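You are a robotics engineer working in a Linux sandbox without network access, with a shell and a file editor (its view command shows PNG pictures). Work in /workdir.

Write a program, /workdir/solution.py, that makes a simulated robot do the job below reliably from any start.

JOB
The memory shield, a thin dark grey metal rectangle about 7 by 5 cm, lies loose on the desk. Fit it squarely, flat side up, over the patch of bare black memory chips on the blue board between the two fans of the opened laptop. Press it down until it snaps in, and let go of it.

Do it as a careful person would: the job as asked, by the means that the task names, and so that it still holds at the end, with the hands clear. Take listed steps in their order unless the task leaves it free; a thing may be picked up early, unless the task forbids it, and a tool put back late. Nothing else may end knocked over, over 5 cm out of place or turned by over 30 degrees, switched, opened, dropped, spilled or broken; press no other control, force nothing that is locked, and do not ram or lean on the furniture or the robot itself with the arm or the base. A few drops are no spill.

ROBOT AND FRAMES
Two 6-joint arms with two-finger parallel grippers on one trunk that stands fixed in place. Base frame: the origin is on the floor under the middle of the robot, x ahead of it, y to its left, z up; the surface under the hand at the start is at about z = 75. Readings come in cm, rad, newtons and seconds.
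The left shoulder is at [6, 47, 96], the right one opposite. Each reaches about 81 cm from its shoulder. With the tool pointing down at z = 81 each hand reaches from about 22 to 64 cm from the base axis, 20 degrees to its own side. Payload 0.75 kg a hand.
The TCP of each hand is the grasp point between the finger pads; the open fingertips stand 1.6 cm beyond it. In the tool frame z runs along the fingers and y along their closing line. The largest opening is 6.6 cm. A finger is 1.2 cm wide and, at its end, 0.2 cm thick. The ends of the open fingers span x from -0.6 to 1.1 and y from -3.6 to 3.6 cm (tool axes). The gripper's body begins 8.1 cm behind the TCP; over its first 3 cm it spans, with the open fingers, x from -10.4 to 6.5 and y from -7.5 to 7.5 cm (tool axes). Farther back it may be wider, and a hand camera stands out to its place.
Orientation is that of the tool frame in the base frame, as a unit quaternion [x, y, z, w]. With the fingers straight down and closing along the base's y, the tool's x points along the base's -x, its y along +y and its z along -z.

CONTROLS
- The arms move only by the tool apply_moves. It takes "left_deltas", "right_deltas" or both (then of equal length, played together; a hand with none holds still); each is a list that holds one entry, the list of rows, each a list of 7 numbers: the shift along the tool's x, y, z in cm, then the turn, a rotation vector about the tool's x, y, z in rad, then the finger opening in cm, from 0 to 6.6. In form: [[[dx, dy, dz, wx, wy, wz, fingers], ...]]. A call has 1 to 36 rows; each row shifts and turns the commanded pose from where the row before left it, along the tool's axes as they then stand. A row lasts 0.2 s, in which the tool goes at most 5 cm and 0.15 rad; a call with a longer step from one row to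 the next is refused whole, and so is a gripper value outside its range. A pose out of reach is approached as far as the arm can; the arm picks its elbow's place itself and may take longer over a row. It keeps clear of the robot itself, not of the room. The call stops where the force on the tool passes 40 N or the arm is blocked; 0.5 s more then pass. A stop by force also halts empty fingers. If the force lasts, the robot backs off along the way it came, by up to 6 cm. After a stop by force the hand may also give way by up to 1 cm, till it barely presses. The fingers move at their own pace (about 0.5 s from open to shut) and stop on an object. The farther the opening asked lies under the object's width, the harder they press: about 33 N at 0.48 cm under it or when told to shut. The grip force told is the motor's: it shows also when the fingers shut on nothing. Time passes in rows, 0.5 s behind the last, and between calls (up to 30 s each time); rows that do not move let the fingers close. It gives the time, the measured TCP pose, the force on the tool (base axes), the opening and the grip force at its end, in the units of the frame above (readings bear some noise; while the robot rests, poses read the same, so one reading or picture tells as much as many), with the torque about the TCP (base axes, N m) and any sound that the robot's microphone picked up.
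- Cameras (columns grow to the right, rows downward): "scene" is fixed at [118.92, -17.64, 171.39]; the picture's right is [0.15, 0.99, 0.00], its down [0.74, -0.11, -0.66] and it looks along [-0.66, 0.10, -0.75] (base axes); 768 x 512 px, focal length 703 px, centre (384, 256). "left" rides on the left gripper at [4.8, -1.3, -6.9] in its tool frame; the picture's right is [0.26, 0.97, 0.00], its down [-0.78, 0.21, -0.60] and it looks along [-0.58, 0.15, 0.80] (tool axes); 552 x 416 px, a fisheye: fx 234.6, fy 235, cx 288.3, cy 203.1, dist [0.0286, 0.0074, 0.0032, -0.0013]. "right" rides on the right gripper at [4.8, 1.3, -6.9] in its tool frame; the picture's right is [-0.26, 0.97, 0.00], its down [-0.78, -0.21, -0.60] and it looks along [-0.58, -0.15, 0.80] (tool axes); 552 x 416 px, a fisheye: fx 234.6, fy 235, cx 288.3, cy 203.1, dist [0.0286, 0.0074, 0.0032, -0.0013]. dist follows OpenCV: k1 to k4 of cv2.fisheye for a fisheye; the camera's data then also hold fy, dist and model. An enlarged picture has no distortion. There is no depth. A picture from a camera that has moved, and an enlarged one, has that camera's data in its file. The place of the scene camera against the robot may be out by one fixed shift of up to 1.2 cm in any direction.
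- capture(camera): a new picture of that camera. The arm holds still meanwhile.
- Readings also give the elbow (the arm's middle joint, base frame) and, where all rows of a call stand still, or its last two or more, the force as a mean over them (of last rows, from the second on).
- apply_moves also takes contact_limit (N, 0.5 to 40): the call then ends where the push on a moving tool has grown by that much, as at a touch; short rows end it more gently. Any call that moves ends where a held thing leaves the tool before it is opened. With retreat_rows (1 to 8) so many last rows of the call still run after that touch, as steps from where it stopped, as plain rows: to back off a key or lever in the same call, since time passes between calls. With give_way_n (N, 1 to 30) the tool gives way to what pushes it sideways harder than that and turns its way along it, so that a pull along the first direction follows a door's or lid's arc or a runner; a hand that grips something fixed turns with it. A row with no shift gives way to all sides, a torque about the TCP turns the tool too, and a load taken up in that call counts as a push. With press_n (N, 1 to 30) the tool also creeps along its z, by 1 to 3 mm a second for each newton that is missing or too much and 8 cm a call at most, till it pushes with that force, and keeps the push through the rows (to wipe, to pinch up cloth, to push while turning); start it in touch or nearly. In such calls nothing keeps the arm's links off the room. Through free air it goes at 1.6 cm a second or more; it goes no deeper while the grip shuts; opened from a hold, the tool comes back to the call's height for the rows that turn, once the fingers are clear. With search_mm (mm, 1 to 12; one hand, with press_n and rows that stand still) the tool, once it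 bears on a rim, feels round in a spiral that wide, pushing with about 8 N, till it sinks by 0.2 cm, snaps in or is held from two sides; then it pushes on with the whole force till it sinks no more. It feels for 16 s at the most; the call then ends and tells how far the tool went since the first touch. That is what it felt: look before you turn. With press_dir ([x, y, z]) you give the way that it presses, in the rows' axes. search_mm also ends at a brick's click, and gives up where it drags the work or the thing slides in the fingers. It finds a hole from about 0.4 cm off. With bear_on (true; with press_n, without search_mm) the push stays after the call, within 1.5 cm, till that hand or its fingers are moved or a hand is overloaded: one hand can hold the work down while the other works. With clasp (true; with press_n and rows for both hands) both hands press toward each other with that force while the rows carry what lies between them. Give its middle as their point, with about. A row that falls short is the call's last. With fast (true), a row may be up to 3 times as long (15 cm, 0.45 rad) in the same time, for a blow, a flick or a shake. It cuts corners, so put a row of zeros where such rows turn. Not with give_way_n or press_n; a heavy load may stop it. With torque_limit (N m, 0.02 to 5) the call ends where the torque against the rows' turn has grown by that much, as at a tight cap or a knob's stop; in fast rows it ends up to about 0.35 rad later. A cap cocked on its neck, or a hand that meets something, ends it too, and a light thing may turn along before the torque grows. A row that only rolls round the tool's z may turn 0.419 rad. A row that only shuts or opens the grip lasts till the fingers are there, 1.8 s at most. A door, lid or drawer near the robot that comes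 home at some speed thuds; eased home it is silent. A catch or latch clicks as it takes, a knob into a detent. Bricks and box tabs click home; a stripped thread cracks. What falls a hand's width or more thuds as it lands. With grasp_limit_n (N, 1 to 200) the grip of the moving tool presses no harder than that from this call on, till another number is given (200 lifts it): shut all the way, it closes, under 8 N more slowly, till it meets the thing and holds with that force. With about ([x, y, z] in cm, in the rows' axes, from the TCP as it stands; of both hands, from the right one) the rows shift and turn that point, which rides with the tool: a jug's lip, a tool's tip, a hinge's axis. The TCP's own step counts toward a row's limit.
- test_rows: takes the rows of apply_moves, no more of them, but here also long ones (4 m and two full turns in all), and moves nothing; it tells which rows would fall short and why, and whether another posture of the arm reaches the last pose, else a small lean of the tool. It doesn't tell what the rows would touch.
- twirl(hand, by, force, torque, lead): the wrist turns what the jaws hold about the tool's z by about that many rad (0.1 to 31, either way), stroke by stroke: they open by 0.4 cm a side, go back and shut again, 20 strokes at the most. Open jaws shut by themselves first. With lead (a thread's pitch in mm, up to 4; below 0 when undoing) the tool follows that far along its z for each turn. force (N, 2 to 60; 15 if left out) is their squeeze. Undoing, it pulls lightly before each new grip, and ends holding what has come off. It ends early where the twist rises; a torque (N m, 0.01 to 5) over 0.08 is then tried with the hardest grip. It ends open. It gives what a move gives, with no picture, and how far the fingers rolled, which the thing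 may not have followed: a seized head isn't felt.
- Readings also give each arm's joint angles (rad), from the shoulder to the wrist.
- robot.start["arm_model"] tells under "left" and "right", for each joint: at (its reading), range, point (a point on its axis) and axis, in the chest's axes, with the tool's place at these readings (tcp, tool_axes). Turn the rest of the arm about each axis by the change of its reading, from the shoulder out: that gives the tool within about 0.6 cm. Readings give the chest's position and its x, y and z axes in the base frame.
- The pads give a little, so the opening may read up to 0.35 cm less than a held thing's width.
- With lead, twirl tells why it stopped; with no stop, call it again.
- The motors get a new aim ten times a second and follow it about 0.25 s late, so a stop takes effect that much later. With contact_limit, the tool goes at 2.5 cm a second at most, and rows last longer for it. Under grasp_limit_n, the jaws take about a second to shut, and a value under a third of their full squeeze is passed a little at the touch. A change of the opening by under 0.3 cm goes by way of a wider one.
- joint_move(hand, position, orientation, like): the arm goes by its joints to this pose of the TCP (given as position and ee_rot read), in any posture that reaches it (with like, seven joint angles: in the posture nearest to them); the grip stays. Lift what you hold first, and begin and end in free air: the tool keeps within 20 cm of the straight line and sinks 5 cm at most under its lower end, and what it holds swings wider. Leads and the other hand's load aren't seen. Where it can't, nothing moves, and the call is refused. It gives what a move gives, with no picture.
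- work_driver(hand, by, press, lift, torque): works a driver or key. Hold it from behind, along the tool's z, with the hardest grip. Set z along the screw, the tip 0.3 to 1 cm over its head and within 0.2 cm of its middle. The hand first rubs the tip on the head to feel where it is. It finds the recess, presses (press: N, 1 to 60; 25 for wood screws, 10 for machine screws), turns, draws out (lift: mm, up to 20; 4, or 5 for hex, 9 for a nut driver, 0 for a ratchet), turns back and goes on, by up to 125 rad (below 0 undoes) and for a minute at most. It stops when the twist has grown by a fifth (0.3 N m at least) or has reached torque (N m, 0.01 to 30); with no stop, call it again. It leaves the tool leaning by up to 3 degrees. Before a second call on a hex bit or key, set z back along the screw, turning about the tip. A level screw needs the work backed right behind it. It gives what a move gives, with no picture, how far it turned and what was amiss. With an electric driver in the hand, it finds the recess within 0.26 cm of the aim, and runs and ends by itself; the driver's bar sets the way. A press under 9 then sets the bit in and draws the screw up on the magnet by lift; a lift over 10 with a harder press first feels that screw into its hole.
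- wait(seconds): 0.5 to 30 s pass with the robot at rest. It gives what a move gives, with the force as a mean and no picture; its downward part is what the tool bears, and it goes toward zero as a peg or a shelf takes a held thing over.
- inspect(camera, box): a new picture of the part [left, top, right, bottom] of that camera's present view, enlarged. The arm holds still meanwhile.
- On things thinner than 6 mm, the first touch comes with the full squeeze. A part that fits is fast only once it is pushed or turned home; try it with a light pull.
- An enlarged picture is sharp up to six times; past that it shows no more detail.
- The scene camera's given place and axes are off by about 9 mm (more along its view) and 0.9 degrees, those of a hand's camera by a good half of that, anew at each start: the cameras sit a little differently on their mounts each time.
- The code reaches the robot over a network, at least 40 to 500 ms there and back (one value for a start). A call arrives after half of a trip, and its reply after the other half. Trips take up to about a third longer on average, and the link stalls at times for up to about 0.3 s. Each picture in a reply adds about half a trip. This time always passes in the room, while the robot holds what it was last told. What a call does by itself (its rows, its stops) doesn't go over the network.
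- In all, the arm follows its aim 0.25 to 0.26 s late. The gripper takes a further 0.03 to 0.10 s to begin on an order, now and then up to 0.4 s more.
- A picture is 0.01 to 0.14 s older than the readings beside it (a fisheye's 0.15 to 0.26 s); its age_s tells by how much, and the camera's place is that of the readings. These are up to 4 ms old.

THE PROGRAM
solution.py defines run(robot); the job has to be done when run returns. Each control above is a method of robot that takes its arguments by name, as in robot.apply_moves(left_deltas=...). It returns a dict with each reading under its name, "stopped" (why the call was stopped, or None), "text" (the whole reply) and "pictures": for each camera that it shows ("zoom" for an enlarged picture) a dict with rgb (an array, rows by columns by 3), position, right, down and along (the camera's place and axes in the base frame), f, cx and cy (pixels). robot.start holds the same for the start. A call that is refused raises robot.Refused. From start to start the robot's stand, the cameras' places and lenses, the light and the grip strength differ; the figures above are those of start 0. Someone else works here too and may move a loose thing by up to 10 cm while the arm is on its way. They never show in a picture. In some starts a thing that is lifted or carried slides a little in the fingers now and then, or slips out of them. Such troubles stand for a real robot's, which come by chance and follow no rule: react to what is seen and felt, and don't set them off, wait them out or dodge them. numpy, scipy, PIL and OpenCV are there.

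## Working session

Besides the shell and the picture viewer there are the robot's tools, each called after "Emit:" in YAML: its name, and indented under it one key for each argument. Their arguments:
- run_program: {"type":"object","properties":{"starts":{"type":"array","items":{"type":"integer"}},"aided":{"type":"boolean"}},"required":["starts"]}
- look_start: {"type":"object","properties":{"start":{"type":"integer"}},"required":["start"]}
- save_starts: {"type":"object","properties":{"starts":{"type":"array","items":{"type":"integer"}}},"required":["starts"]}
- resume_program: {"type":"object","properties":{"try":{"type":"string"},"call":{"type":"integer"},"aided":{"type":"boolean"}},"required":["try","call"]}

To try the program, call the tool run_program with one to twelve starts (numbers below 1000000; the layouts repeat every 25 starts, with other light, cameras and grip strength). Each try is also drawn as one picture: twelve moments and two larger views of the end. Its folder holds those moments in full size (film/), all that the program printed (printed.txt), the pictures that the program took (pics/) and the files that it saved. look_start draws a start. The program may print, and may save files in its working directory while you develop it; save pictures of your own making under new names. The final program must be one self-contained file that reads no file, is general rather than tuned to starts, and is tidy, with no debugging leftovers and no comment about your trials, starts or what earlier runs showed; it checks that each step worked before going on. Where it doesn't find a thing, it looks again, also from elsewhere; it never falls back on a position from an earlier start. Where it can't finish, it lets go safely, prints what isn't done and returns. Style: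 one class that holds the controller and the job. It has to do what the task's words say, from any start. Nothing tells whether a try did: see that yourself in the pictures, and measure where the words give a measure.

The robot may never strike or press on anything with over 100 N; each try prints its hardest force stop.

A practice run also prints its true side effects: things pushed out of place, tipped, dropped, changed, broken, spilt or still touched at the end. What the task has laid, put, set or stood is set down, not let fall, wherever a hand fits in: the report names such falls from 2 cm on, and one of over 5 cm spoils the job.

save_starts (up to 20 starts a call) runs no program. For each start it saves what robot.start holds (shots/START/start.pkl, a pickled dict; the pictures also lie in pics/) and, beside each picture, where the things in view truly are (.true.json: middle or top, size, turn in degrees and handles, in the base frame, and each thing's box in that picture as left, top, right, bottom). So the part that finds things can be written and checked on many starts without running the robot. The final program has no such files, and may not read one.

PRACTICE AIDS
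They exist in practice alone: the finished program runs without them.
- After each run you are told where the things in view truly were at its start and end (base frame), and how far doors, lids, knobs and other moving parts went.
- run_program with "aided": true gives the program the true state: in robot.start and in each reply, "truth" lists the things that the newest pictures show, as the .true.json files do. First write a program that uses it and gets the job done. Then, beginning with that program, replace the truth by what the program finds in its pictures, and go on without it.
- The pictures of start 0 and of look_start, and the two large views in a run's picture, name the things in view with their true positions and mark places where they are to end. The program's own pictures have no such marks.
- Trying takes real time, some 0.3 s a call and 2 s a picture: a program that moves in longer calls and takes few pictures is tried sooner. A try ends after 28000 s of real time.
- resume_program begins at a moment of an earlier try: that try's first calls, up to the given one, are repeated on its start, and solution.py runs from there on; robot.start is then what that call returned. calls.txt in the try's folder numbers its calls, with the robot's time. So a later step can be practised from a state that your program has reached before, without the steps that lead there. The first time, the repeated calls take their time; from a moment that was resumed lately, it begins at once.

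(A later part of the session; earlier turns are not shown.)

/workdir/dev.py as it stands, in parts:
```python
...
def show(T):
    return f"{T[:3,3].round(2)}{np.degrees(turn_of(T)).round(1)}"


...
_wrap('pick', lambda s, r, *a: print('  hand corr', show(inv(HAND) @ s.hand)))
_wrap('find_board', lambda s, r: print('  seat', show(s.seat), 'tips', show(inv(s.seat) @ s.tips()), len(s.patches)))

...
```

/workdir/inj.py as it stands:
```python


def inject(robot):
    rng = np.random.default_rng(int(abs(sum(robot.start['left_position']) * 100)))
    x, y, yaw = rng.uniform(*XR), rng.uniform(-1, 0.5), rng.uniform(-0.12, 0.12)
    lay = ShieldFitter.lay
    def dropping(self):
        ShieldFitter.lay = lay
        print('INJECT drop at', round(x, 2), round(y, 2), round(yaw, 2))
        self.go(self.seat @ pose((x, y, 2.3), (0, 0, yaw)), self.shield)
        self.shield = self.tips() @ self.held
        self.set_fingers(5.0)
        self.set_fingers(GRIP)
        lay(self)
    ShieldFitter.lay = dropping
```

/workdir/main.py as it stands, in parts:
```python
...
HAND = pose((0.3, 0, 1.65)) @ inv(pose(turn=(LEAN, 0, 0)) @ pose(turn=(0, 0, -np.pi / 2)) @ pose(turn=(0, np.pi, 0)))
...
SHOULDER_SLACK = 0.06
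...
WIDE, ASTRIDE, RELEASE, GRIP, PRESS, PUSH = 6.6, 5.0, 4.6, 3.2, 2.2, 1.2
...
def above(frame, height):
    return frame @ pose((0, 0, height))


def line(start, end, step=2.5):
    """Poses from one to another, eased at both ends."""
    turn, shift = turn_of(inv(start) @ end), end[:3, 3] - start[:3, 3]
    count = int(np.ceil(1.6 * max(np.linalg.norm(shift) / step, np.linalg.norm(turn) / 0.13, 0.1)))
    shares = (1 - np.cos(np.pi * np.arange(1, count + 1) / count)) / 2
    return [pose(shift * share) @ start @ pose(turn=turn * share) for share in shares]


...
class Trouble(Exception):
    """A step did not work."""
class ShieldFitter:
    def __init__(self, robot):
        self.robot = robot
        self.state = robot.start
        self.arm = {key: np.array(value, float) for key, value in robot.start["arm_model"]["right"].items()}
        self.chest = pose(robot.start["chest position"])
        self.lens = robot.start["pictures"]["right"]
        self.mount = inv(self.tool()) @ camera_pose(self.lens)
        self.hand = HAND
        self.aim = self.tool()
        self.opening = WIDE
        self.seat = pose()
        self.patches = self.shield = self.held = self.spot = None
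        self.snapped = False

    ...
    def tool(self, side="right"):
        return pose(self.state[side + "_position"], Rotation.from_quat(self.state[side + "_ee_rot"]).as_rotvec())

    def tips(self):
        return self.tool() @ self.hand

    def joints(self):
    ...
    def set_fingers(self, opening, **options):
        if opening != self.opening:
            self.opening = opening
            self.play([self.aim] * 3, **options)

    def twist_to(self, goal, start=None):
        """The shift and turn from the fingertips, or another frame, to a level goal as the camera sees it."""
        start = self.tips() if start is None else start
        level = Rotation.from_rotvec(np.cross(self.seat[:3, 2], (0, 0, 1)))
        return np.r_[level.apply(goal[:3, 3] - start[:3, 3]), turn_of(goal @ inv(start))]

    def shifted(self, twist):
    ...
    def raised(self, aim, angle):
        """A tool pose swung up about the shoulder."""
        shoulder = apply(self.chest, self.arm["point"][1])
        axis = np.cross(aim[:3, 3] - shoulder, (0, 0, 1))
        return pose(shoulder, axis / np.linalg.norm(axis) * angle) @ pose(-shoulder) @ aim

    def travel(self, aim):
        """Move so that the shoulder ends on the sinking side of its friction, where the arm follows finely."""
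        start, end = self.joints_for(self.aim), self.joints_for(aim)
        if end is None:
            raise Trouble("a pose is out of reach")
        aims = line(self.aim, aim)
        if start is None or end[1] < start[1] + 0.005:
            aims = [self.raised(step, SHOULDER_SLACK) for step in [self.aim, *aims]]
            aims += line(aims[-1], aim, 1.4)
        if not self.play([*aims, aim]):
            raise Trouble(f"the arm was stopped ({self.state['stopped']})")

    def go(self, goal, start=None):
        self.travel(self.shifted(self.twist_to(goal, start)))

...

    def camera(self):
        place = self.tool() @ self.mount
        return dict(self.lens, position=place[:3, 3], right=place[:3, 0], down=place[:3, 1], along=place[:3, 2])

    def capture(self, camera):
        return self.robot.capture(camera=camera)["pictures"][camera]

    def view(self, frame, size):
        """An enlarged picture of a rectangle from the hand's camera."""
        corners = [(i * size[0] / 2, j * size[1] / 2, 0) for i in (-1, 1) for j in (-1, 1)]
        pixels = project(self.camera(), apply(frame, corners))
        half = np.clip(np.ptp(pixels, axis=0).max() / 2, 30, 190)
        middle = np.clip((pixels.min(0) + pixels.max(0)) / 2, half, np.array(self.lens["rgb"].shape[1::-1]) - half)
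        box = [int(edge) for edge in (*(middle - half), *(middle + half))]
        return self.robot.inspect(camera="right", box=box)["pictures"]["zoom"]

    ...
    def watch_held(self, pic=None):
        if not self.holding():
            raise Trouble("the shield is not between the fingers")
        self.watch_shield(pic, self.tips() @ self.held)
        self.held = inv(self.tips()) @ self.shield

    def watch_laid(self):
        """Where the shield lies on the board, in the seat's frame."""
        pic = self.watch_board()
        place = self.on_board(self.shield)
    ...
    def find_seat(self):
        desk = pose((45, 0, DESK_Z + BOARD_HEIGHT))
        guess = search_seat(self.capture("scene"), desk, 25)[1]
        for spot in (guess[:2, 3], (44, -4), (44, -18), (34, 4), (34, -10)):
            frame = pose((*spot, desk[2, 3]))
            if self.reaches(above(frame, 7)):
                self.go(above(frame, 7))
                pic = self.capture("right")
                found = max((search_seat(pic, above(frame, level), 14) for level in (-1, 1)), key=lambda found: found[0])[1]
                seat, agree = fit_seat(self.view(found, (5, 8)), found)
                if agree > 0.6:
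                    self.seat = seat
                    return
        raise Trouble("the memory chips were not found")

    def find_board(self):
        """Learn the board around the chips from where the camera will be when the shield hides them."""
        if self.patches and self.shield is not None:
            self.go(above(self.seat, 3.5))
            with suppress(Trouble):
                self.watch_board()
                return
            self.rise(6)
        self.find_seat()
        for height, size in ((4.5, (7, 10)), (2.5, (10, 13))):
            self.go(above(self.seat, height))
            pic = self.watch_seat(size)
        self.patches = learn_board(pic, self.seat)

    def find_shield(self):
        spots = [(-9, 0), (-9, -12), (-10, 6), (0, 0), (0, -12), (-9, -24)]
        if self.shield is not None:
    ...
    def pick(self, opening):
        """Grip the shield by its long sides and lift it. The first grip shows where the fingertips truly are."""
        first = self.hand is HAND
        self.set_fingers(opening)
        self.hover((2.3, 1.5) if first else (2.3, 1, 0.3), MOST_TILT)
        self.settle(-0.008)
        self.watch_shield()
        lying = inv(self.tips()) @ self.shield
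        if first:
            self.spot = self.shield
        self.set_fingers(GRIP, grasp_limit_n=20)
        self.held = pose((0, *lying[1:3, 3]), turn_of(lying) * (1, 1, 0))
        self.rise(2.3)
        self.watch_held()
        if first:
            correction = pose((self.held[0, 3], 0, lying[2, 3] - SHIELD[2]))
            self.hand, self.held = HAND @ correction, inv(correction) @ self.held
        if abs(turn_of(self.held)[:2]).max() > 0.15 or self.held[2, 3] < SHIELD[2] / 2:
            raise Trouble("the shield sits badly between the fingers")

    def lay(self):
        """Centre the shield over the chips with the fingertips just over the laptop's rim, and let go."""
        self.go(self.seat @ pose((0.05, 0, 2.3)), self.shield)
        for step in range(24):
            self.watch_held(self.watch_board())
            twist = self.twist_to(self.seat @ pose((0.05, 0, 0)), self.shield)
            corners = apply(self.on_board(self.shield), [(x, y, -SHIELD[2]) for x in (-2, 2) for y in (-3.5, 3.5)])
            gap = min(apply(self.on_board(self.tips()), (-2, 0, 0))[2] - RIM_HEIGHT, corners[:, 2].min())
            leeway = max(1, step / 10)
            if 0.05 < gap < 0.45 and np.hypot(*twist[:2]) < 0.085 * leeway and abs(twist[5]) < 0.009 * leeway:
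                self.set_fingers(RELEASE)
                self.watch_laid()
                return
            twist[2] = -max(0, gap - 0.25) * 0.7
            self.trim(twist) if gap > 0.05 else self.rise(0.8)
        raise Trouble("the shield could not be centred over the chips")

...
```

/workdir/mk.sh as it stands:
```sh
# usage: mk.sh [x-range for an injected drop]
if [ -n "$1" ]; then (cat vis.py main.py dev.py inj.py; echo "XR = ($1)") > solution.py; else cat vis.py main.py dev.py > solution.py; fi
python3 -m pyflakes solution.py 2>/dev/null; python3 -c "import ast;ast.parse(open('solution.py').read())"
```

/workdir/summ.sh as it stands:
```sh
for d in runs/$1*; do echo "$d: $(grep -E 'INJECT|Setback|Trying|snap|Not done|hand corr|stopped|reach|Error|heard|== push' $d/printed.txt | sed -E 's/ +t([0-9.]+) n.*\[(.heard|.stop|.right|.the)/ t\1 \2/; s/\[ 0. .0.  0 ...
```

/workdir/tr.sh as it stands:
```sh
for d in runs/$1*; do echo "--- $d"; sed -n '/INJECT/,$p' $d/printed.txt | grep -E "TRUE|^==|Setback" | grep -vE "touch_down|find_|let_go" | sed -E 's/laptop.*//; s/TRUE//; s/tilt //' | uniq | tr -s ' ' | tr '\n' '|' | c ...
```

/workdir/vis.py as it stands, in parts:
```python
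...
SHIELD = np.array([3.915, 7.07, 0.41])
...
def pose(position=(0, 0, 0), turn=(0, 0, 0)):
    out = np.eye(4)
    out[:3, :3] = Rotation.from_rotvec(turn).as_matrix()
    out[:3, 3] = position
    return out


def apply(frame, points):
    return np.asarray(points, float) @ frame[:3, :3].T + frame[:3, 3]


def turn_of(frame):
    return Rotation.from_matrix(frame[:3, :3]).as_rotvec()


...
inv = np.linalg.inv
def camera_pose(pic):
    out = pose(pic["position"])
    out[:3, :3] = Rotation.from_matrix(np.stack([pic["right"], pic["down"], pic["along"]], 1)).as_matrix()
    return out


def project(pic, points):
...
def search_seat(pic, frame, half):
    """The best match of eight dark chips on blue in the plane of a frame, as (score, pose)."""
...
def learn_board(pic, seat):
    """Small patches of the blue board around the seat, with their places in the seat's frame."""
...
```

Emit:
run_program:
  starts: [0,6,9,10,11,12]
  aided: true

```text
start 0: the program ran to its end; ended at 224 s after 137 calls; force stops 0; side effects: none; picture: runs/024_start0/film.png
truly, at the start (base frame, cm): opened laptop middle [56.9, -7.0, 76.1], turned 90.0 degrees; memory shield middle [40.0, -7.0, 75.2], turned -90.0 degrees; right laptop fan middle [50.0, 5.7, 76.4], turned to -0.0 degrees (shut 0.0, open 360.0); left laptop fan middle [50.1, -15.8, 76.4], turned to -0.0 degrees (shut 0.0, open 360.0); wireless card middle [54.1, -16.7, 76.2], turned 90.0 degrees; opened laptop's lid middle [57.0, -7.0, 75.2], turned to -0.0 degrees (shut 0.0, open 130.0); touchpad module middle [63.8, -5.1, 76.0], turned 90.0 degrees; laptop battery middle [44.7, -44.4, 75.3], turned -166.0 degrees
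truly, at the end (base frame, cm): opened laptop middle [56.9, -7.0, 76.1], turned 90.0 degrees; left laptop fan middle [50.1, -15.8, 76.4], turned to -0.0 degrees (shut 0.0, open 360.0); wireless card middle [54.1, -16.7, 76.2], turned 90.0 degrees; memory shield middle [48.7, -6.0, 76.3], turned -90.0 degrees; opened laptop's lid middle [57.0, -7.0, 75.2], turned to -0.0 degrees (shut 0.0, open 130.0); right laptop fan middle [50.0, 5.7, 76.4], turned to -0.0 degrees (shut 0.0, open 360.0); touchpad module middle [63.8, -5.1, 76.0], turned 90.0 degrees; laptop battery middle [44.7, -44.4, 75.3], turned -166.0 degrees; drive's plug middle [49.7, -52.1, 75.4], turned -180.0 degrees; precision screwdriver middle [80.0, -11.5, 75.9], turned -90.0 degrees; screwdriver's swivel cap middle [80.0, -4.3, 75.9], turned to -0.0 degrees (shut 0.0, open 360.0); grey parts tray middle [74.4, -39.5, 75.9], turned -90.0 degrees; drive lead middle [60.1, -52.2, 75.4]; USB cable middle [63.7, -52.3, 76.8]
truly, parts that move: right laptop fan turns from 0 (shut) to 360 (open) degrees: -0 at the start, -0 to -0 on the way, -0 at the end; left laptop fan turns from 0 (shut) to 360 (open) degrees: -0 at the start, -0 to -0 on the way, -0 at the end; opened laptop's lid turns from 0 (shut) to 130 (open) degrees: -0 at the start, -0 to -0 on the way, -0 at the end; screwdriver's swivel cap turns from 0 (shut) to 360 (open) degrees: -0 at the start, -0 to -0 on the way, -0 at the end
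                                                                                                                                                                                                                                                                                                                                                                                                                                                                                                                                                                                                                                                                                                                                                                                                                                                                                                                                                                                                                                                                                                                                                                                                                                                                                                                                                                                                                                                                                                                                                                                                                                                                                                                                                                                                                                                                                                                                                                                                                                                                                                                                                                                                                                                                                                                                                                                                                                                                                                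                                                                                                end

start 6: the program ran to its end; ended at 138 s after 105 calls; force stops 0; side effects: none; picture: runs/024_start6/film.png
truly, at the start (base frame, cm): opened laptop middle [56.9, -7.0, 76.1], turned 90.0 degrees; laptop battery middle [44.7, -44.4, 75.3], turned -166.0 degrees; left laptop fan middle [50.1, -15.8, 76.4], turned to -0.0 degrees (shut 0.0, open 360.0); wireless card middle [54.1, -16.7, 76.2], turned 90.0 degrees; drive's plug middle [49.7, -52.1, 75.4], turned -180.0 degrees; right laptop fan middle [50.0, 5.7, 76.4], turned to -0.0 degrees (shut 0.0, open 360.0); memory shield middle [40.0, -7.0, 75.2], turned -90.0 degrees; drive lead middle [60.1, -52.2, 75.4]; opened laptop's lid middle [57.0, -7.0, 75.2], turned to -0.0 degrees (shut 0.0, open 130.0); adapter's barrel plug middle [55.3, -58.1, 78.5], turned 0.0 degrees; USB cable middle [63.7, -52.3, 76.8]; grey parts tray middle [74.4, -39.5, 75.9], turned -90.0 degrees; adapter lead middle [44.6, -63.7, 78.5]; touchpad module middle [63.8, -5.1, 76.0], turned 90.0 degrees; USB plug middle [74.7, -46.6, 75.3], turned -8.0 degrees; portable hard drive middle [73.5, -51.4, 76.1], turned -91.0 degrees
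truly, at the end (base frame, cm): opened laptop middle [56.9, -7.0, 76.1], turned 90.0 degrees; left laptop fan middle [50.1, -15.8, 76.4], turned to -0.0 degrees (shut 0.0, open 360.0); memory shield middle [48.7, -6.0, 76.3], turned -90.0 degrees; wireless card middle [54.1, -16.7, 76.2], turned 90.0 degrees; opened laptop's lid middle [57.0, -7.0, 75.2], turned to -0.0 degrees (shut 0.0, open 130.0); right laptop fan middle [50.0, 5.7, 76.4], turned to -0.0 degrees (shut 0.0, open 360.0); tiny screw middle [60.3, -0.7, 75.9], turned 90.0 degrees; touchpad module middle [63.8, -5.1, 76.0], turned 90.0 degrees; tiny screw middle [67.4, -9.4, 75.9], turned 90.0 degrees; laptop battery middle [44.7, -44.4, 75.3], turned -166.0 degrees; precision screwdriver middle [80.0, -11.5, 75.9], turned -90.0 degrees; drive's plug middle [49.7, -52.1, 75.4], turned -180.0 degrees; grey parts tray middle [74.4, -39.5, 75.9], turned -90.0 degrees; drive lead middle [60.1, -52.2, 75.4]
truly, parts that move: left laptop fan turns from 0 (shut) to 360 (open) degrees: -0 at the start, -0 to -0 on the way, -0 at the end; right laptop fan turns from 0 (shut) to 360 (open) degrees: -0 at the start, -0 to -0 on the way, -0 at the end; opened laptop's lid turns from 0 (shut) to 130 (open) degrees: -0 at the start, -0 to -0 on the way, -0 at the end; old laptop lid turns from 0 (shut) to 125 (open) degrees: -0 at the start, -0 to -0 on the way, -0 at the end
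                                                                                                                                                                                                                                                                                                                                                                                                                                                                                                                                                                                                                                                                                                                                                                                                                                                                                                                                                                                                                                                                                                                                                                                                                                                                                                                                                                                                                                                                                                                                                                                                                                                                                                                                                                                                                                                                                                                                                                                                                                                                                                                                                                                                                                                                                                                                                                                                                                                                                                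                                                                                                end

start 9: the program ran to its end; ended at 191 s after 145 calls; force stops 0; side effects: none; picture: runs/024_start9/film.png
truly, at the start (base frame, cm): opened laptop middle [56.9, -7.0, 76.1], turned 90.0 degrees; right laptop fan middle [50.0, 5.7, 76.4], turned to -0.0 degrees (shut 0.0, open 360.0); left laptop fan middle [50.1, -15.8, 76.4], turned to -0.0 degrees (shut 0.0, open 360.0); wireless card middle [54.1, -16.7, 76.2], turned 90.0 degrees; laptop battery middle [44.7, -44.4, 75.3], turned -166.0 degrees; memory shield middle [40.0, -7.0, 75.2], turned -90.0 degrees; opened laptop's lid middle [57.0, -7.0, 75.2], turned to -0.0 degrees (shut 0.0, open 130.0); drive's plug middle [49.7, -52.1, 75.4], turned -180.0 degrees; touchpad module middle [63.8, -5.1, 76.0], turned 90.0 degrees; drive lead middle [60.1, -52.2, 75.4]; USB cable middle [63.7, -52.3, 76.8]; adapter's barrel plug middle [55.3, -58.1, 78.5], turned 0.0 degrees; grey parts tray middle [74.4, -39.5, 75.9], turned -90.0 degrees; adapter lead middle [44.6, -63.7, 78.5]; USB plug middle [74.7, -46.6, 75.3], turned -8.0 degrees; portable hard drive middle [73.5, -51.4, 76.1], turned -91.0 degrees
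truly, at the end (base frame, cm): opened laptop middle [57.0, -7.0, 76.1], turned 90.0 degrees; left laptop fan middle [50.1, -15.8, 76.4], turned to -0.0 degrees (shut 0.0, open 360.0); memory shield middle [48.7, -6.0, 76.3], turned -90.0 degrees; wireless card middle [54.1, -16.7, 76.2], turned 90.0 degrees; opened laptop's lid middle [57.0, -7.0, 75.2], turned to -0.0 degrees (shut 0.0, open 130.0); right laptop fan middle [50.0, 5.7, 76.4], turned to -0.0 degrees (shut 0.0, open 360.0); touchpad module middle [63.9, -5.1, 76.0], turned 90.0 degrees; laptop battery middle [44.7, -44.4, 75.3], turned -166.0 degrees; precision screwdriver middle [80.0, -11.5, 75.9], turned -90.0 degrees; drive's plug middle [49.7, -52.1, 75.4], turned -180.0 degrees; screwdriver's swivel cap middle [80.0, -4.3, 75.9], turned to -0.0 degrees (shut 0.0, open 360.0); grey parts tray middle [74.4, -39.5, 75.9], turned -90.0 degrees; drive lead middle [60.1, -52.2, 75.4]
truly, parts that move: right laptop fan turns from 0 (shut) to 360 (open) degrees: -0 at the start, -0 to -0 on the way, -0 at the end; left laptop fan turns from 0 (shut) to 360 (open) degrees: -0 at the start, -0 to -0 on the way, -0 at the end; opened laptop's lid turns from 0 (shut) to 130 (open) degrees: -0 at the start, -0 to -0 on the way, -0 at the end; screwdriver's swivel cap turns from 0 (shut) to 360 (open) degrees: -0 at the start, -0 to -0 on the way, -0 at the end; tweezers leaf turns from 0 (shut) to 4 (open) degrees: -0 at the start, -0 to -0 on the way, -0 at the end
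                                                                                                                                                                                                                                                                                                                                                                                                                                                                                                                                                                                                                                                                                                                                                                                                                                                                                                                                                                                                                                                                                                                                                                                                                                                                                                                                                                                                                                                                                                                                                                                                                                                                                                                                                                                                                                                                                                                                                                                                                                                                                                                                                                                                                                                                                                                                                                                                                                                                                                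                                                                                                end

start 10: the program ran to its end; ended at 161 s after 109 calls; force stops 0; side effects: none; picture: runs/024_start10/film.png
truly, at the start (base frame, cm): opened laptop middle [46.9, -2.0, 76.1], turned 90.0 degrees; right laptop fan middle [40.0, 10.7, 76.4], turned to -0.0 degrees (shut 0.0, open 360.0); left laptop fan middle [40.1, -10.8, 76.4], turned to -0.0 degrees (shut 0.0, open 360.0); wireless card middle [44.1, -11.7, 76.2], turned 90.0 degrees; memory shield middle [30.0, -2.0, 75.2], turned -90.0 degrees; opened laptop's lid middle [47.0, -2.0, 75.2], turned to -0.0 degrees (shut 0.0, open 130.0); touchpad module middle [53.8, -0.1, 76.0], turned 90.0 degrees; laptop battery middle [34.7, -39.4, 75.3], turned -166.0 degrees; drive's plug middle [39.7, -47.1, 75.4], turned -180.0 degrees; drive lead middle [50.1, -47.2, 75.4]; grey parts tray middle [64.4, -34.5, 75.9], turned -90.0 degrees; USB cable middle [53.7, -47.2, 76.8]; adapter's barrel plug middle [45.3, -53.1, 78.5], turned 0.0 degrees; hinge cover middle [67.3, 18.5, 75.3], turned -85.0 degrees; USB plug middle [64.7, -41.6, 75.3], turned -8.0 degrees; precision screwdriver middle [70.0, -6.5, 75.9], turned -90.0 degrees
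truly, at the end (base frame, cm): opened laptop middle [46.9, -2.0, 76.1], turned 90.0 degrees; left laptop fan middle [40.1, -10.8, 76.4], turned to 0.0 degrees (shut 0.0, open 360.0); memory shield middle [38.7, -1.0, 76.3], turned -90.0 degrees; wireless card middle [44.1, -11.7, 76.2], turned 90.0 degrees; opened laptop's lid middle [47.0, -2.0, 75.2], turned to -0.0 degrees (shut 0.0, open 130.0); right laptop fan middle [40.0, 10.7, 76.4], turned to 0.0 degrees (shut 0.0, open 360.0); tiny screw middle [50.3, 4.3, 75.9], turned 90.0 degrees; touchpad module middle [53.8, -0.1, 76.0], turned 90.0 degrees; laptop battery middle [34.7, -39.4, 75.3], turned -166.0 degrees; precision screwdriver middle [70.0, -6.5, 75.9], turned -90.0 degrees; drive's plug middle [39.7, -47.1, 75.4], turned -180.0 degrees; grey parts tray middle [64.4, -34.5, 75.9], turned -90.0 degrees; drive lead middle [50.1, -47.2, 75.4]
truly, parts that move: right laptop fan turns from 0 (shut) to 360 (open) degrees: -0 at the start, -0 to -0 on the way, 0 at the end; left laptop fan turns from 0 (shut) to 360 (open) degrees: -0 at the start, -0 to -0 on the way, 0 at the end; opened laptop's lid turns from 0 (shut) to 130 (open) degrees: -0 at the start, -0 to -0 on the way, -0 at the end
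                                                                                                                                                                                                                                                                                                                                                                                                                                                                                                                                                                                                                                                                                                                                                                                                                                                                                                                                                                                                                                                                                                                                                                                                                                                                                                                                                                                                                                                                                                                                                                                                                                                                                                                                                                                                                                                                                                                                                                                                                                                                                                                                                                                                                                                                                                                                                                                                                                                                                                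                                                                                                end

start 11: the program ran to its end; ended at 160 s after 113 calls; force stops 0; side effects: none; picture: runs/024_start11/film.png
truly, at the start (base frame, cm): opened laptop middle [51.9, -2.0, 76.1], turned 90.0 degrees; left laptop fan middle [45.1, -10.8, 76.4], turned to -0.0 degrees (shut 0.0, open 360.0); right laptop fan middle [45.0, 10.7, 76.4], turned to -0.0 degrees (shut 0.0, open 360.0); memory shield middle [35.0, -2.0, 75.2], turned -90.0 degrees; wireless card middle [49.1, -11.7, 76.2], turned 90.0 degrees; opened laptop's lid middle [52.0, -2.0, 75.2], turned to -0.0 degrees (shut 0.0, open 130.0); laptop battery middle [39.7, -39.4, 75.3], turned -166.0 degrees; touchpad module middle [58.8, -0.1, 76.0], turned 90.0 degrees; drive's plug middle [44.7, -47.1, 75.4], turned -180.0 degrees
truly, at the end (base frame, cm): opened laptop middle [51.9, -2.0, 76.1], turned 90.0 degrees; left laptop fan middle [45.1, -10.8, 76.4], turned to 0.0 degrees (shut 0.0, open 360.0); memory shield middle [43.7, -1.0, 76.3], turned -90.0 degrees; wireless card middle [49.1, -11.7, 76.2], turned 90.0 degrees; opened laptop's lid middle [52.0, -2.0, 75.2], turned to -0.0 degrees (shut 0.0, open 130.0); right laptop fan middle [45.0, 10.7, 76.4], turned to 0.0 degrees (shut 0.0, open 360.0); tiny screw middle [55.3, 4.3, 75.9], turned 90.0 degrees; touchpad module middle [58.9, -0.1, 76.0], turned 90.0 degrees; tiny screw middle [62.4, -4.4, 75.9], turned 90.0 degrees; laptop battery middle [39.7, -39.4, 75.3], turned -166.0 degrees; precision screwdriver middle [75.0, -6.5, 75.9], turned -90.0 degrees; drive's plug middle [44.7, -47.1, 75.4], turned -180.0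 degrees; grey parts tray middle [69.4, -34.5, 75.9], turned -90.0 degrees; drive lead middle [55.1, -47.2, 75.4]; USB cable middle [58.7, -47.2, 76.8]
truly, parts that move: left laptop fan turns from 0 (shut) to 360 (open) degrees: -0 at the start, -0 to -0 on the way, 0 at the end; right laptop fan turns from 0 (shut) to 360 (open) degrees: -0 at the start, -0 to -0 on the way, 0 at the end; opened laptop's lid turns from 0 (shut) to 130 (open) degrees: -0 at the start, -0 to -0 on the way, -0 at the end
                                                                                                                                                                                                                                                                                                                                                                                                                                                                                                                                                                                                                                                                                                                                                                                                                                                                                                                                                                                                                                                                                                                                                                                                                                                                                                                                                                                                                                                                                                                                                                                                                                                                                                                                                                                                                                                                                                                                                              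                                                                                                                                                                                                                                                                                                                                                                                                                                                                                                                                                                                                                                  end

start 12: the program ran to its end; ended at 269 s after 141 calls; force stops 4, the hardest at 40 N; side effects: none; picture: runs/024_start12/film.png
truly, at the start (base frame, cm): opened laptop middle [51.9, -2.0, 76.1], turned 90.0 degrees; left laptop fan middle [45.1, -10.8, 76.4], turned to -0.0 degrees (shut 0.0, open 360.0); wireless card middle [49.1, -11.7, 76.2], turned 90.0 degrees; memory shield middle [35.0, -2.0, 75.2], turned -90.0 degrees; right laptop fan middle [45.0, 10.7, 76.4], turned to -0.0 degrees (shut 0.0, open 360.0); laptop battery middle [39.7, -39.4, 75.3], turned -166.0 degrees; opened laptop's lid middle [52.0, -2.0, 75.2], turned to -0.0 degrees (shut 0.0, open 130.0); touchpad module middle [58.8, -0.1, 76.0], turned 90.0 degrees; drive's plug middle [44.7, -47.1, 75.4], turned -180.0 degrees; drive lead middle [55.1, -47.2, 75.4]; adapter's barrel plug middle [50.3, -53.1, 78.5], turned 0.0 degrees; USB cable middle [58.7, -47.2, 76.8]; grey parts tray middle [69.4, -34.5, 75.9], turned -90.0 degrees; adapter lead middle [39.6, -58.7, 78.5]
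truly, at the end (base frame, cm): opened laptop middle [55.7, -1.6, 76.1], turned 87.0 degrees; left laptop fan middle [48.4, -10.0, 76.4], turned to -0.3 degrees (shut 0.0, open 360.0); memory shield middle [42.4, 0.0, 75.2], turned -94.0 degrees; wireless card middle [52.3, -11.2, 76.2], turned 87.0 degrees; opened laptop's lid middle [55.8, -1.6, 75.2], turned to -0.0 degrees (shut 0.0, open 130.0); right laptop fan middle [49.5, 11.5, 76.4], turned to -0.3 degrees (shut 0.0, open 360.0); touchpad module middle [62.7, -0.1, 76.0], turned 87.0 degrees; laptop battery middle [39.7, -39.4, 75.3], turned -166.0 degrees; precision screwdriver middle [75.0, -6.5, 75.9], turned -90.0 degrees; drive's plug middle [44.7, -47.1, 75.4], turned -180.0 degrees; screwdriver's swivel cap middle [75.0, 0.7, 75.9], turned to -0.0 degrees (shut 0.0, open 360.0)
truly, parts that move: left laptop fan turns from 0 (shut) to 360 (open) degrees: -0 at the start, -0.3 to -0 on the way, -0.3 at the end; right laptop fan turns from 0 (shut) to 360 (open) degrees: -0 at the start, -0.3 to -0 on the way, -0.3 at the end; opened laptop's lid turns from 0 (shut) to 130 (open) degrees: -0 at the start, -0 to -0 on the way, -0 at the end; screwdriver's swivel cap turns from 0 (shut) to 360 (open) degrees: -0 at the start, -0 to -0 on the way, -0 at the end
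                                                                                                                                                                                                                                                                                                                                                                                                                                                                                                                                                                                                                                                                                                                                                                                                                                                                                                                                                                                                                                                                                                                                                                                                                                                                                                                                                                                                                                                                                                                                                                                                                                                                                                                                                                                                                                                                                                                                                                                                                                                                                                                                                                                                                                                                                                                                                                                                                                                                                                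                                                                                                end
```

```bash
cd /workdir && bash summ.sh 024 | cut -c1-900; bash tr.sh 024 500
```

```text
runs/024_start0:   hand corr [ 0.02 -0.   -1.19]|INJECT drop at -3.5 0.42 0.01|Setback: the shield is not between the fingers.|Setback: the shield sits badly between the fingers.|  hand corr [ 0.02 -0.   -1.19]| t207.3 'heard: snap']|OK| last  [0.01 0.02 0.51][-0.   0.1  0.5] tip lay 11
runs/024_start10:   hand corr [0.15 0.   0.62]|INJECT drop at -3.63 0.19 -0.08|Setback: the shield is not between the fingers.|  hand corr [0.15 0.   0.62]| t145.6 'heard: snap']|OK| last  [0.01 0.03 0.5 ][0.1 0.1 0.1] tips/s lay 13
runs/024_start11:   hand corr [-0.02 -0.    0.18]|INJECT drop at -2.83 -0.95 0.04|Setback: the shield is not between the fingers.|  hand corr [-0.02 -0.    0.18]| t143.6 'heard: snap']|OK| last  [0.01 0.03 0.49][0.1 0.6 0. ] tips/s lay 16
runs/024_start12:   hand corr [ 0.49 -0.   -0.56]|INJECT drop at -3.75 0.06 0.09|Setback: the board is not where it was.| t109.9 'stopped in row 3 (right hand): the force on the tool passed its limit at 40 N (the readings are from |Setback: the arm was stopped (stopped in row 3 (right hand): the force on the tool passed its limit at 40 N (t| t111.5 'stopped in row 4 (right hand): the force on the tool passed its limit at 40 N (the readings are from | t116.0 'stopped in row 3 (right hand): the force on the tool passed its limit at 40 N (the readings are from |Setback: the arm was stopped (stopped in row 3 (right hand): the force on the tool passed its limit at 40 N (t|== push_clear|Setback: a pose is out of reach.|== push_clear|Setback: a pose is out of reach.| t169.7 'stopped in row 3 (right hand): the force on the tool passed its limit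 at 40 N (the readings are from |Setback: the arm wa
runs/024_start6:   hand corr [ 0.45 -0.   -0.12]|INJECT drop at -3.49 -0.01 0.02|Setback: the shield is not between the fingers.|  hand corr [ 0.45 -0.   -0.12]| t112.8 'heard: snap']|OK| last  [0.02 0.04 0.48][0.1 0.  0.3] tips/s lay 11
runs/024_start9:   hand corr [ 0.07  0.   -0.68]|INJECT drop at -2.86 -0.45 -0.07|Setback: the shield is not between the fingers.|Setback: the shield sits badly between the fingers.|  hand corr [ 0.07  0.   -0.68]| t176.0 'heard: snap']|OK| last  [0.01 0.02 0.52][ 0.1 -0.1  0.2] tip lay 13
--- runs/024_start0
== lay| [-3.8 -0.3 0.1] -90.0 30 |Setback: the shield is not between the fingers.| [-3.8 -0.3 0.1] -90.0 30 |== pick| [-3.8 -0.3 0.1] -90.0 30 | [-3.5 -0.5 2.2] -90.0 34 |Setback: the shield sits badly between the fingers.| [-8.4 -0.9 -0.9] -89.0 0 |== pick| [-8.4 -0.9 -0.9] -89.0 0 | [-8.4 -1. 1. ] -89.0 1 |== lay| [-0.6 0. 2.2] -90.0 1 | [0. 0. 1.5] -89.0 1 | [0. 0.1 1.2] -90.0 0 | [0. 0. 0.4] -90.0 0 |== press| [0. 0. 0.4] -90.0 0 |== check| [0. 0. 0.2] -90.0 0 |

--- runs/024_start10
== lay| [-4.2 0.9 -0.1] -90.0 26 |Setback: the shield is not between the fingers.| [-4.2 0.9 -0.1] -90.0 26 |== pick| [-4.2 0.9 -0.1] -90.0 26 | [-4.4 0.9 2.2] -90.0 26 |== lay| [-0.5 0. 1.9] -89.0 1 | [-0.1 0. 1.1] -90.0 1 | [0.2 0.2 0.9] -90.0 0 | [0.1 0. 0.9] -90.0 0 | [0.1 0. 0.8] -90.0 1 | [-0.1 0. 0.7] -90.0 1 | [-0.1 0. 0.4] -90.0 0 |== press| [-0.1 0. 0.4] -90.0 0 |== check| [0. 0. 0.2] -90.0 0 |

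--- runs/024_start11
== lay| [-4. -0.9 0. ] -90.0 28 |Setback: the shield is not between the fingers.| [-4. -0.9 0. ] -90.0 28 |== pick| [-4. -0.9 0. ] -90.0 28 | [-4. -1.1 2.2] -90.0 25 |== lay| [ 0.1 -0.3 1.5] -91.0 1 | [ 0.2 -0.1 1.4] -90.0 1 | [-0.1 0. 1.1] -90.0 1 | [0. 0.1 0.9] -90.0 1 | [0. 0.2 0.9] -90.0 1 | [-0.1 0.1 0.6] -90.0 1 | [-0.2 -0.1 1.7] -90.0 1 | [0.1 0.1 1.4] -90.0 1 | [0.1 0. 1.1] -90.0 1 | [0. 0. 0.4] -90.0 0 |== press| [0. 0. 0.4] -90.0 0 |== check| [0. 0. 0.2] -90.0 0 |

--- runs/024_start12
== lay| [-4.7 0.6 0.8] -93.0 17 |Setback: the board is not where it was.| [-5.1 0.6 -0.9] -94.0 0 |Setback: the arm was stopped (stopped in row 3 (right hand): the force on the tool passed its limit at 40 N (the readings are from after the stop); the commanded pose is now the measured one).| [-5.1 0.6 -0.9] -94.0 0 |Setback: the arm was stopped (stopped in row 3 (right hand): the force on the tool passed its limit at 40 N (the readings are from after the stop); the commanded pose is now the meas

--- runs/024_start6
== lay| [-4.2 -0.6 0. ] -92.0 25 |Setback: the shield is not between the fingers.| [-4.2 -0.6 0. ] -92.0 25 |== pick| [-4.2 -0.6 0. ] -92.0 25 | [-4. -0.7 2.3] -92.0 28 |== lay| [-0.1 0.9 2.3] -89.0 1 | [0.1 0.2 1.4] -89.0 2 | [0.2 0. 1.2] -90.0 3 | [ 0. -0.1 0.7] -90.0 3 | [0. 0.1 0.4] -90.0 0 |== press| [0. 0. 0.2] -90.0 0 |== check| [0. 0. 0.2] -90.0 0 |

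--- runs/024_start9
== lay| [-3.8 -0.1 0. ] -90.0 29 |Setback: the shield is not between the fingers.| [-3.8 -0.1 0. ] -90.0 29 |== pick| [-3.8 -0.1 0. ] -90.0 29 | [-3.7 -0.3 2.1] -91.0 32 |Setback: the shield sits badly between the fingers.| [-8.3 -1.2 -0.9] -90.0 0 |== pick| [-8.3 -1.2 -0.9] -90.0 0 | [-8.4 -1.3 0.9] -90.0 2 |== lay| [-0.2 0. 2. ] -90.0 1 | [0. 0. 1.4] -90.0 1 | [0.1 0.1 1.4] -90.0 1 | [0.2 0.1 1.2] -90.0 1 | [0.1 0. 1. ] -90.0 1 | [-0.1 0. 0.4] -90.0 0 |== press| [-0.1 0. 0.4] -90.0 0 |== check
```

```bash
cd /workdir && grep -v -E "fit_|search_" runs/024_start12/printed.txt | sed -n '/== pick/,$p' | cut -c1-230 | head -75
```

```text
== pick
   t35.9 n3 lag [-0.15 -0.34 -0.66] at [35.21, -1.38, 79.22] F [1.5, 4.6, 5.2] w 6.6 0.1 
      TRUE [-8.7 -1.  -0.9] -90.0 tilt 0 laptop [51.9, -2.0, 76.1]
  shield/seat [-8.84 -0.63 -0.09][0.8 0.5 0.5] tips/shield [0.13 0.65 2.81][ 0.9 -0.4  0.6] tipz 2.72
   t38.2 n4 lag [-0.17 -0.35 -0.64] at [35.1, -1.93, 77.91] F [-2.3, -1.9, 3.9] w 6.6 0.1 
      TRUE [-8.7 -1.  -0.9] -90.0 tilt 0 laptop [51.9, -2.0, 76.1]
  shield/seat [-8.9  -0.66 -0.09][0.8 0.7 0.6] tips/shield [-0.02  0.1   1.49][-0.2  0.2  0.1] tipz 1.4
== touch_down
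   t40.2 n2 lag [-0.13 -0.28 -0.61] at [35.06, -2.0, 77.63] F [-3.1, -4.7, 4.2] w 6.6 0.2 
   t41.4 n2 lag [-0.12 -0.26 -0.65] at [35.05, -2.02, 77.42] F [-1.1, -1.0, 4.6] w 6.6 0.2 
   t42.7 n2 lag [-0.13 -0.26 -0.68] at [35.06, -2.02, 77.2] F [-0.7, -0.8, 5.1] w 6.6 0.0 
   t44.0 n2 lag [-0.16 -0.24 -0.62] at [35.09, -2.04, 76.9] F [-1.5, -1.2, 5.4] w 6.6 0.0 
   t45.4 n2 lag [-0.15 -0.22 -0.57] at [35.08, -2.06, 76.6] F [-1.8, -1.4, 4.7] w 6.6 0.1 
   t46.7 n2 lag [-0.17 -0.22 -0.79] at [35.1, -2.06, 76.57] F [-3.4, -5.2, 8.1] w 6.55 0.1 
   t48.0 n2 lag [-0.2  -0.24 -1.03] at [35.13, -2.04, 76.56] F [-2.8, -2.3, 11.3] w 6.53 0.1 
   t49.3 n2 lag [-0.2  -0.25 -1.27] at [35.13, -2.03, 76.55] F [-0.7, -1.5, 17.6] w 6.51 0.1 
   t50.6 n2 lag [-0.19 -0.25 -1.51] at [35.13, -2.03, 76.55] F [-7.8, -10.3, 18.0] w 6.51 0.0 
   t51.7 n1 lag [-0.26 -0.38 -0.96] at [35.11, -2.04, 76.56] F [-6.1, -6.9, 8.5] w 6.54 0.0 
      TRUE [-8.7 -1.  -0.9] -90.0 tilt 0 laptop [51.9, -2.0, 76.1]
  shield/seat [-8.98 -0.64 -0.1 ][0.8 0.8 0.6] tips/shield [-0.   -0.03  0.15][-0.5  0.3 -0.3] tipz 0.05
   t54.5 n3 lag [-0.38 -0.28 -0.98] at [35.23, -2.14, 76.58] F [-5.0, -5.9, 7.4] w 3.85 20.4 
   t57.0 n8 lag [-0.44 -0.2  -0.84] at [35.29, -2.22, 78.74] F [1.3, 1.2, 3.7] w 3.85 20.3 
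      TRUE [-8.  -1.2  1.6] -90.0 tilt 2 laptop [51.9, -2.0, 76.1]
  shield/seat [-8.18 -0.9   2.35][1.7 2.  0.3] tips/shield [-0.48 -0.   -0.16][-1.5 -1.3  0. ] tipz 2.21
  hand corr [ 0.49 -0.   -0.56][ 0. -0.  0.]
INJECT drop at -3.75 0.06 0.09
   t59.5 n4 lag [ 0.07  0.08 -0.32] at [39.15, -1.37, 78.17] F [-15.2, -18.4, 3.6] w 3.85 20.4 
   t61.2 n3 lag [ 0.15  0.09 -0.28] at [39.07, -1.38, 78.13] F [-13.9, -18.3, 2.3] w 5.03 1.5 
   t62.9 n3 lag [ 0.56 -0.12 -0.24] at [38.66, -1.17, 78.09] F [-16.1, -16.8, 4.3] w 3.4 3.2 
== lay
   t64.6 n4 lag [ 1.33 -0.79 -0.32] at [42.2, -0.17, 78.9] F [-25.1, -23.4, 5.2] w 3.36 3.7 
      TRUE [-4.7  0.6  0.8] -93.0 tilt 17 laptop [55.7, -1.6, 76.1]
Setback: the board is not where it was.
== let_go
   t68.8 n12 lag [-0.26 -0.26 -0.91] at [36.13, -2.59, 80.46] F [3.3, 3.7, 5.5] w 3.23 0.1 
   t70.3 n3 lag [-0.45 -0.19 -0.85] at [34.6, -2.07, 77.99] F [3.4, 4.8, 5.2] w 3.23 0.1 
== touch_down
   t71.6 n2 lag [-0.37 -0.11 -0.76] at [34.52, -2.15, 77.66] F [0.7, 1.8, 5.2] w 3.23 0.0 
   t72.9 n2 lag [-0.33 -0.16 -0.75] at [34.48, -2.1, 77.4] F [1.6, 1.9, 5.4] w 3.23 0.0 
   t74.2 n2 lag [-0.33 -0.19 -0.86] at [34.48, -2.07, 77.26] F [2.6, 4.2, 5.1] w 3.23 0.1 
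   t75.5 n2 lag [-0.28 -0.15 -0.81] at [34.43, -2.11, 76.96] F [3.1, 2.0, 5.6] w 3.23 0.1 
   t76.8 n2 lag [-0.25 -0.08 -0.67] at [34.4, -2.18, 76.58] F [-1.8, -2.9, 6.2] w 3.23 0.1 
   t78.2 n2 lag [-0.27 -0.09 -0.92] at [34.42, -2.17, 76.58] F [0.2, -1.7, 11.2] w 3.25 0.0 
   t79.4 n2 lag [-0.28 -0.1  -1.17] at [34.43, -2.16, 76.58] F [-2.0, -4.7, 12.2] w 3.27 1.1 
   t80.8 n2 lag [-0.3  -0.1  -1.41] at [34.45, -2.16, 76.57] F [-3.4, -6.6, 16.5] w 3.3 2.1 
   t82.1 n2 lag [-0.29 -0.13 -1.66] at [34.44, -2.13, 76.58] F [-8.4, -16.7, 20.4] w 3.33 2.2 
   t83.2 n1 lag [-0.27 -0.12 -0.68] at [34.42, -2.14, 76.59] F [1.7, -0.6, 7.3] w 3.3 1.1 
   t84.9 n3 lag [-0.21 -0.11 -0.67] at [34.36, -2.15, 76.58] F [-2.9, -5.1, 4.1] w 4.59 0.4 
   t86.6 n4 lag [0.17 0.6  1.68] at [34.91, -1.39, 79.61] F [4.8, 7.0, -6.3] w 4.57 0.0 
   t88.4 n3 lag [0.14 0.49 1.42] at [34.94, -1.28, 79.87] F [4.9, 6.0, -7.7] w 6.55 0.0 
== find_board
   t90.7 n7 lag [ 0.32  0.15 -0.35] at [43.17, -0.7, 82.32] F [-18.1, -20.4, -0.7] w 6.55 0.0 
      TRUE [-5.1  0.6 -0.9] -94.0 tilt 0 laptop [55.7, -1.6, 76.1]
   t94.7 n11 lag [ 0.17  0.06 -0.43] at [43.32, -0.61, 88.4] F [-19.1, -22.8, -3.5] w 6.55 0.0 
      TRUE [-5.1  0.6 -0.9] -94.0 tilt 0 laptop [55.7, -1.6, 76.1]
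   t100.1 n10 lag [ 0.01 -0.1  -0.69] at [43.48, -4.38, 85.47] F [-8.1, -8.2, 1.6] w 6.55 0.0 
      TRUE [-5.1  0.6 -0.9] -94.0 tilt 0 laptop [55.7, -1.6, 76.1]
      TRUE [-5.1  0.6 -0.9] -94.0 tilt 0 laptop [55.7, -1.6, 76.1]
   t105.2 n6 lag [-0.09  0.21 -0.54] at [47.25, -0.43, 81.92] F [-20.6, -21.5, 0.8] w 6.55 0.0 
      TRUE [-5.1  0.6 -0.9] -94.0 tilt 0 laptop [55.7, -1.6, 76.1]
   t107.5 n3 lag [-0.05  0.12 -0.49] at [47.16, -0.04, 80.01] F [-20.7, -24.0, 2.1] w 6.55 0.1 
      TRUE [-5.1  0.6 -0.9] -94.0 tilt 0 laptop [55.7, -1.6, 76.1]
  seat [47.97  0.34 75.49][-1.1 -2.9 -2. ] tips [-0.07  0.08  2.42][-0.4 -0.2 -0.1] 212
== find_shield
   t109.9 n8 lag [0. 0. 0.] at [47.39, 0.29, 81.37] F [-12.1, -12.5, 2.1] w 6.55 0.1 ['stopped in row 3 (right hand): the force on the tool passed its limit at 40 N (the readings are from after the stop); the commanded pose is now
Setback: the arm was stopped (stopped in row 3 (right hand): the force on the tool passed its limit at 40 N (the readings are from after the stop); the commanded pose is now the measured one).
== let_go
   t111.5 n5 lag [0. 0. 0.] at [47.58, 0.47, 82.9] F [3.6, 3.6, 5.4] w 6.55 0.1 ['stopped in row 4 (right hand): the force on the tool passed its limit at 40 N (the readings are from after the stop); the commanded pose is now the 
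== find_board
   t113.1 n3 lag [0.15 0.09 0.47] at [46.93, -0.17, 80.64] F [-25.5, -26.4, 1.0] w 6.55 0.1 
      TRUE [-5.1  0.6 -0.9] -94.0 tilt 0 laptop [55.7, -1.6, 76.1]
  seat [47.99  0.32 75.49][-1.1 -2.9 -2.1] tips [-0.3  -0.06  3.04][-0.5  0.4 -0.1] 212
== find_shield
   t116.0 n14 lag [0. 0. 0.] at [47.06, 0.03, 82.05] F [-22.9, -25.5, 0.6] w 6.55 0.0 ['stopped in row 3 (right hand): the force on the tool passed its limit at 40 N (the readings are from after the stop); the commanded pose is no
Setback: the arm was stopped (stopped in row 3 (right hand): the force on the tool passed its limit at 40 N (the readings are from after the stop); the commanded pose is now the measured one).
```

```bash
cd /workdir && cp main.py main4.py && python3 - <<'E'
s=open('main.py').read()
def rep(a,b):
    global s
    assert s.count(a)==1,(a,s.count(a))
    s=s.replace(a,b)
rep('''        self.hand = HAND
        self.aim''','''        self.hand = HAND
        self.droop = np.zeros(3)
        self.aim''')
rep('''    def tips(self):
        return self.tool() @ self.hand
''','''    def righted(self, frame, turn=None):
        """A frame turned about the TCP, by default by the hand's droop, which the motors don't read."""
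        tcp = self.tool()[:3, 3]
        return pose(tcp, self.droop if turn is None else turn) @ pose(-tcp) @ frame

    def tips(self):
        return self.righted(self.tool() @ self.hand)
''')
rep('''        """The shift and turn from the fingertips, or another frame, to a level goal as the camera sees it."""
        start = self.tips() if start is None else start
        level = Rotation.from_rotvec(np.cross(self.seat[:3, 2], (0, 0, 1)))
        return np.r_[level.apply(goal[:3, 3] - start[:3, 3]), turn_of(goal @ inv(start))]
''','''        """The shift and turn from the fingertips, or another frame, to a goal."""
        start = self.tips() if start is None else start
        return np.r_[goal[:3, 3] - start[:3, 3], turn_of(goal @ inv(start))]
''')
rep('''            aims = [self.raised(step, SHOULDER_SLACK) for step in [self.aim, *aims]]
            aims += line(aims[-1], aim, 1.4)
''','''            high = [self.raised(step, SHOULDER_SLACK) for step in [self.aim, *aims]]
            aims = line(self.aim, high[0], 2) + high[1:] + line(high[-1], aim, 1.4)
''')
rep('''    def camera(self):
        place = self.tool() @ self.mount
        return dict(self.lens, position=place[:3, 3], right=place[:3, 0], down=place[:3, 1], along=place[:3, 2])

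    def capture(self, camera):
        return self.robot.capture(camera=camera)["pictures"][camera]
''','''    def placed(self, pic, place=None):
        """A picture from the hand, with the camera's place corrected for the droop."""
        place = self.righted(camera_pose(pic) if place is None else place)
        return dict(pic, position=place[:3, 3], right=place[:3, 0], down=place[:3, 1], along=place[:3, 2])

    def look(self):
        return self.placed(self.robot.capture(camera="right")["pictures"]["right"])
''')
rep("project(self.camera(), apply(frame, corners))","project(self.placed(self.lens, self.tool() @ self.mount), apply(frame, corners))")
rep('''return self.robot.inspect(camera="right", box=box)["pictures"]["zoom"]''','''return self.placed(self.robot.inspect(camera="right", box=box)["pictures"]["zoom"])''')
rep('''search_seat(self.capture("scene"), desk, 25)[1]''','''search_seat(self.robot.capture(camera="scene")["pictures"]["scene"], desk, 25)[1]''')
s=s.replace('self.capture("right")','self.look()')
rep('''        self.patches = learn_board(pic, self.seat)
''','''        self.patches = learn_board(pic, self.seat)
        tilt = np.cross(self.seat[:3, 2], (0, 0, 1))
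        self.seat, self.droop = self.righted(self.seat, tilt), self.droop + tilt
''')
rep('''        """Learn the board around the chips from where the camera will be when the shield hides them."""''','''        """Learn the board around the chips, which the shield will hide, and the hand's droop against it."""''')
rep('''        self.held = inv(self.tips()) @ self.shield

''','''        self.held = inv(self.tips()) @ self.shield
        if abs(turn_of(self.held)[:2]).max() > 0.17:
            raise Trouble("the shield sits askew between the fingers")

''')
rep('''        if abs(turn_of(self.held)[:2]).max() > 0.15 or self.held[2, 3] < SHIELD[2] / 2:
            raise Trouble("the shield sits badly between the fingers")''','''        if self.held[2, 3] < SHIELD[2] / 2:
            raise Trouble("the grip on the shield is too shallow")''')
rep("self.go(self.seat @ pose((0.05, 0, 2.3)), self.shield)","self.go(above(self.seat, 2.6), self.shield)")
open('main.py','w').write(s)
s=open('inj.py').read()
s=s.replace("pose((x, y, 2.3)","pose((x, y, 2.5)").replace("""        self.set_fingers(GRIP)
        lay(self)""","""        self.go(above(self.seat, 2.6), self.shield)
        self.set_fingers(GRIP)
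        lay(self)""")
open('inj.py','w').write(s)
s=open('dev.py').read()
s=s.replace("show(inv(s.seat) @ s.tips()), len(s.patches))","show(inv(s.seat) @ s.tips()), len(s.patches), 'droop', np.degrees(s.droop))")
open('dev.py','w').write(s)
E
grep -n "self.seat = pose()" main.py; bash mk.sh "-2.6,-0.8"
```

```text
49:        self.seat = pose()
```

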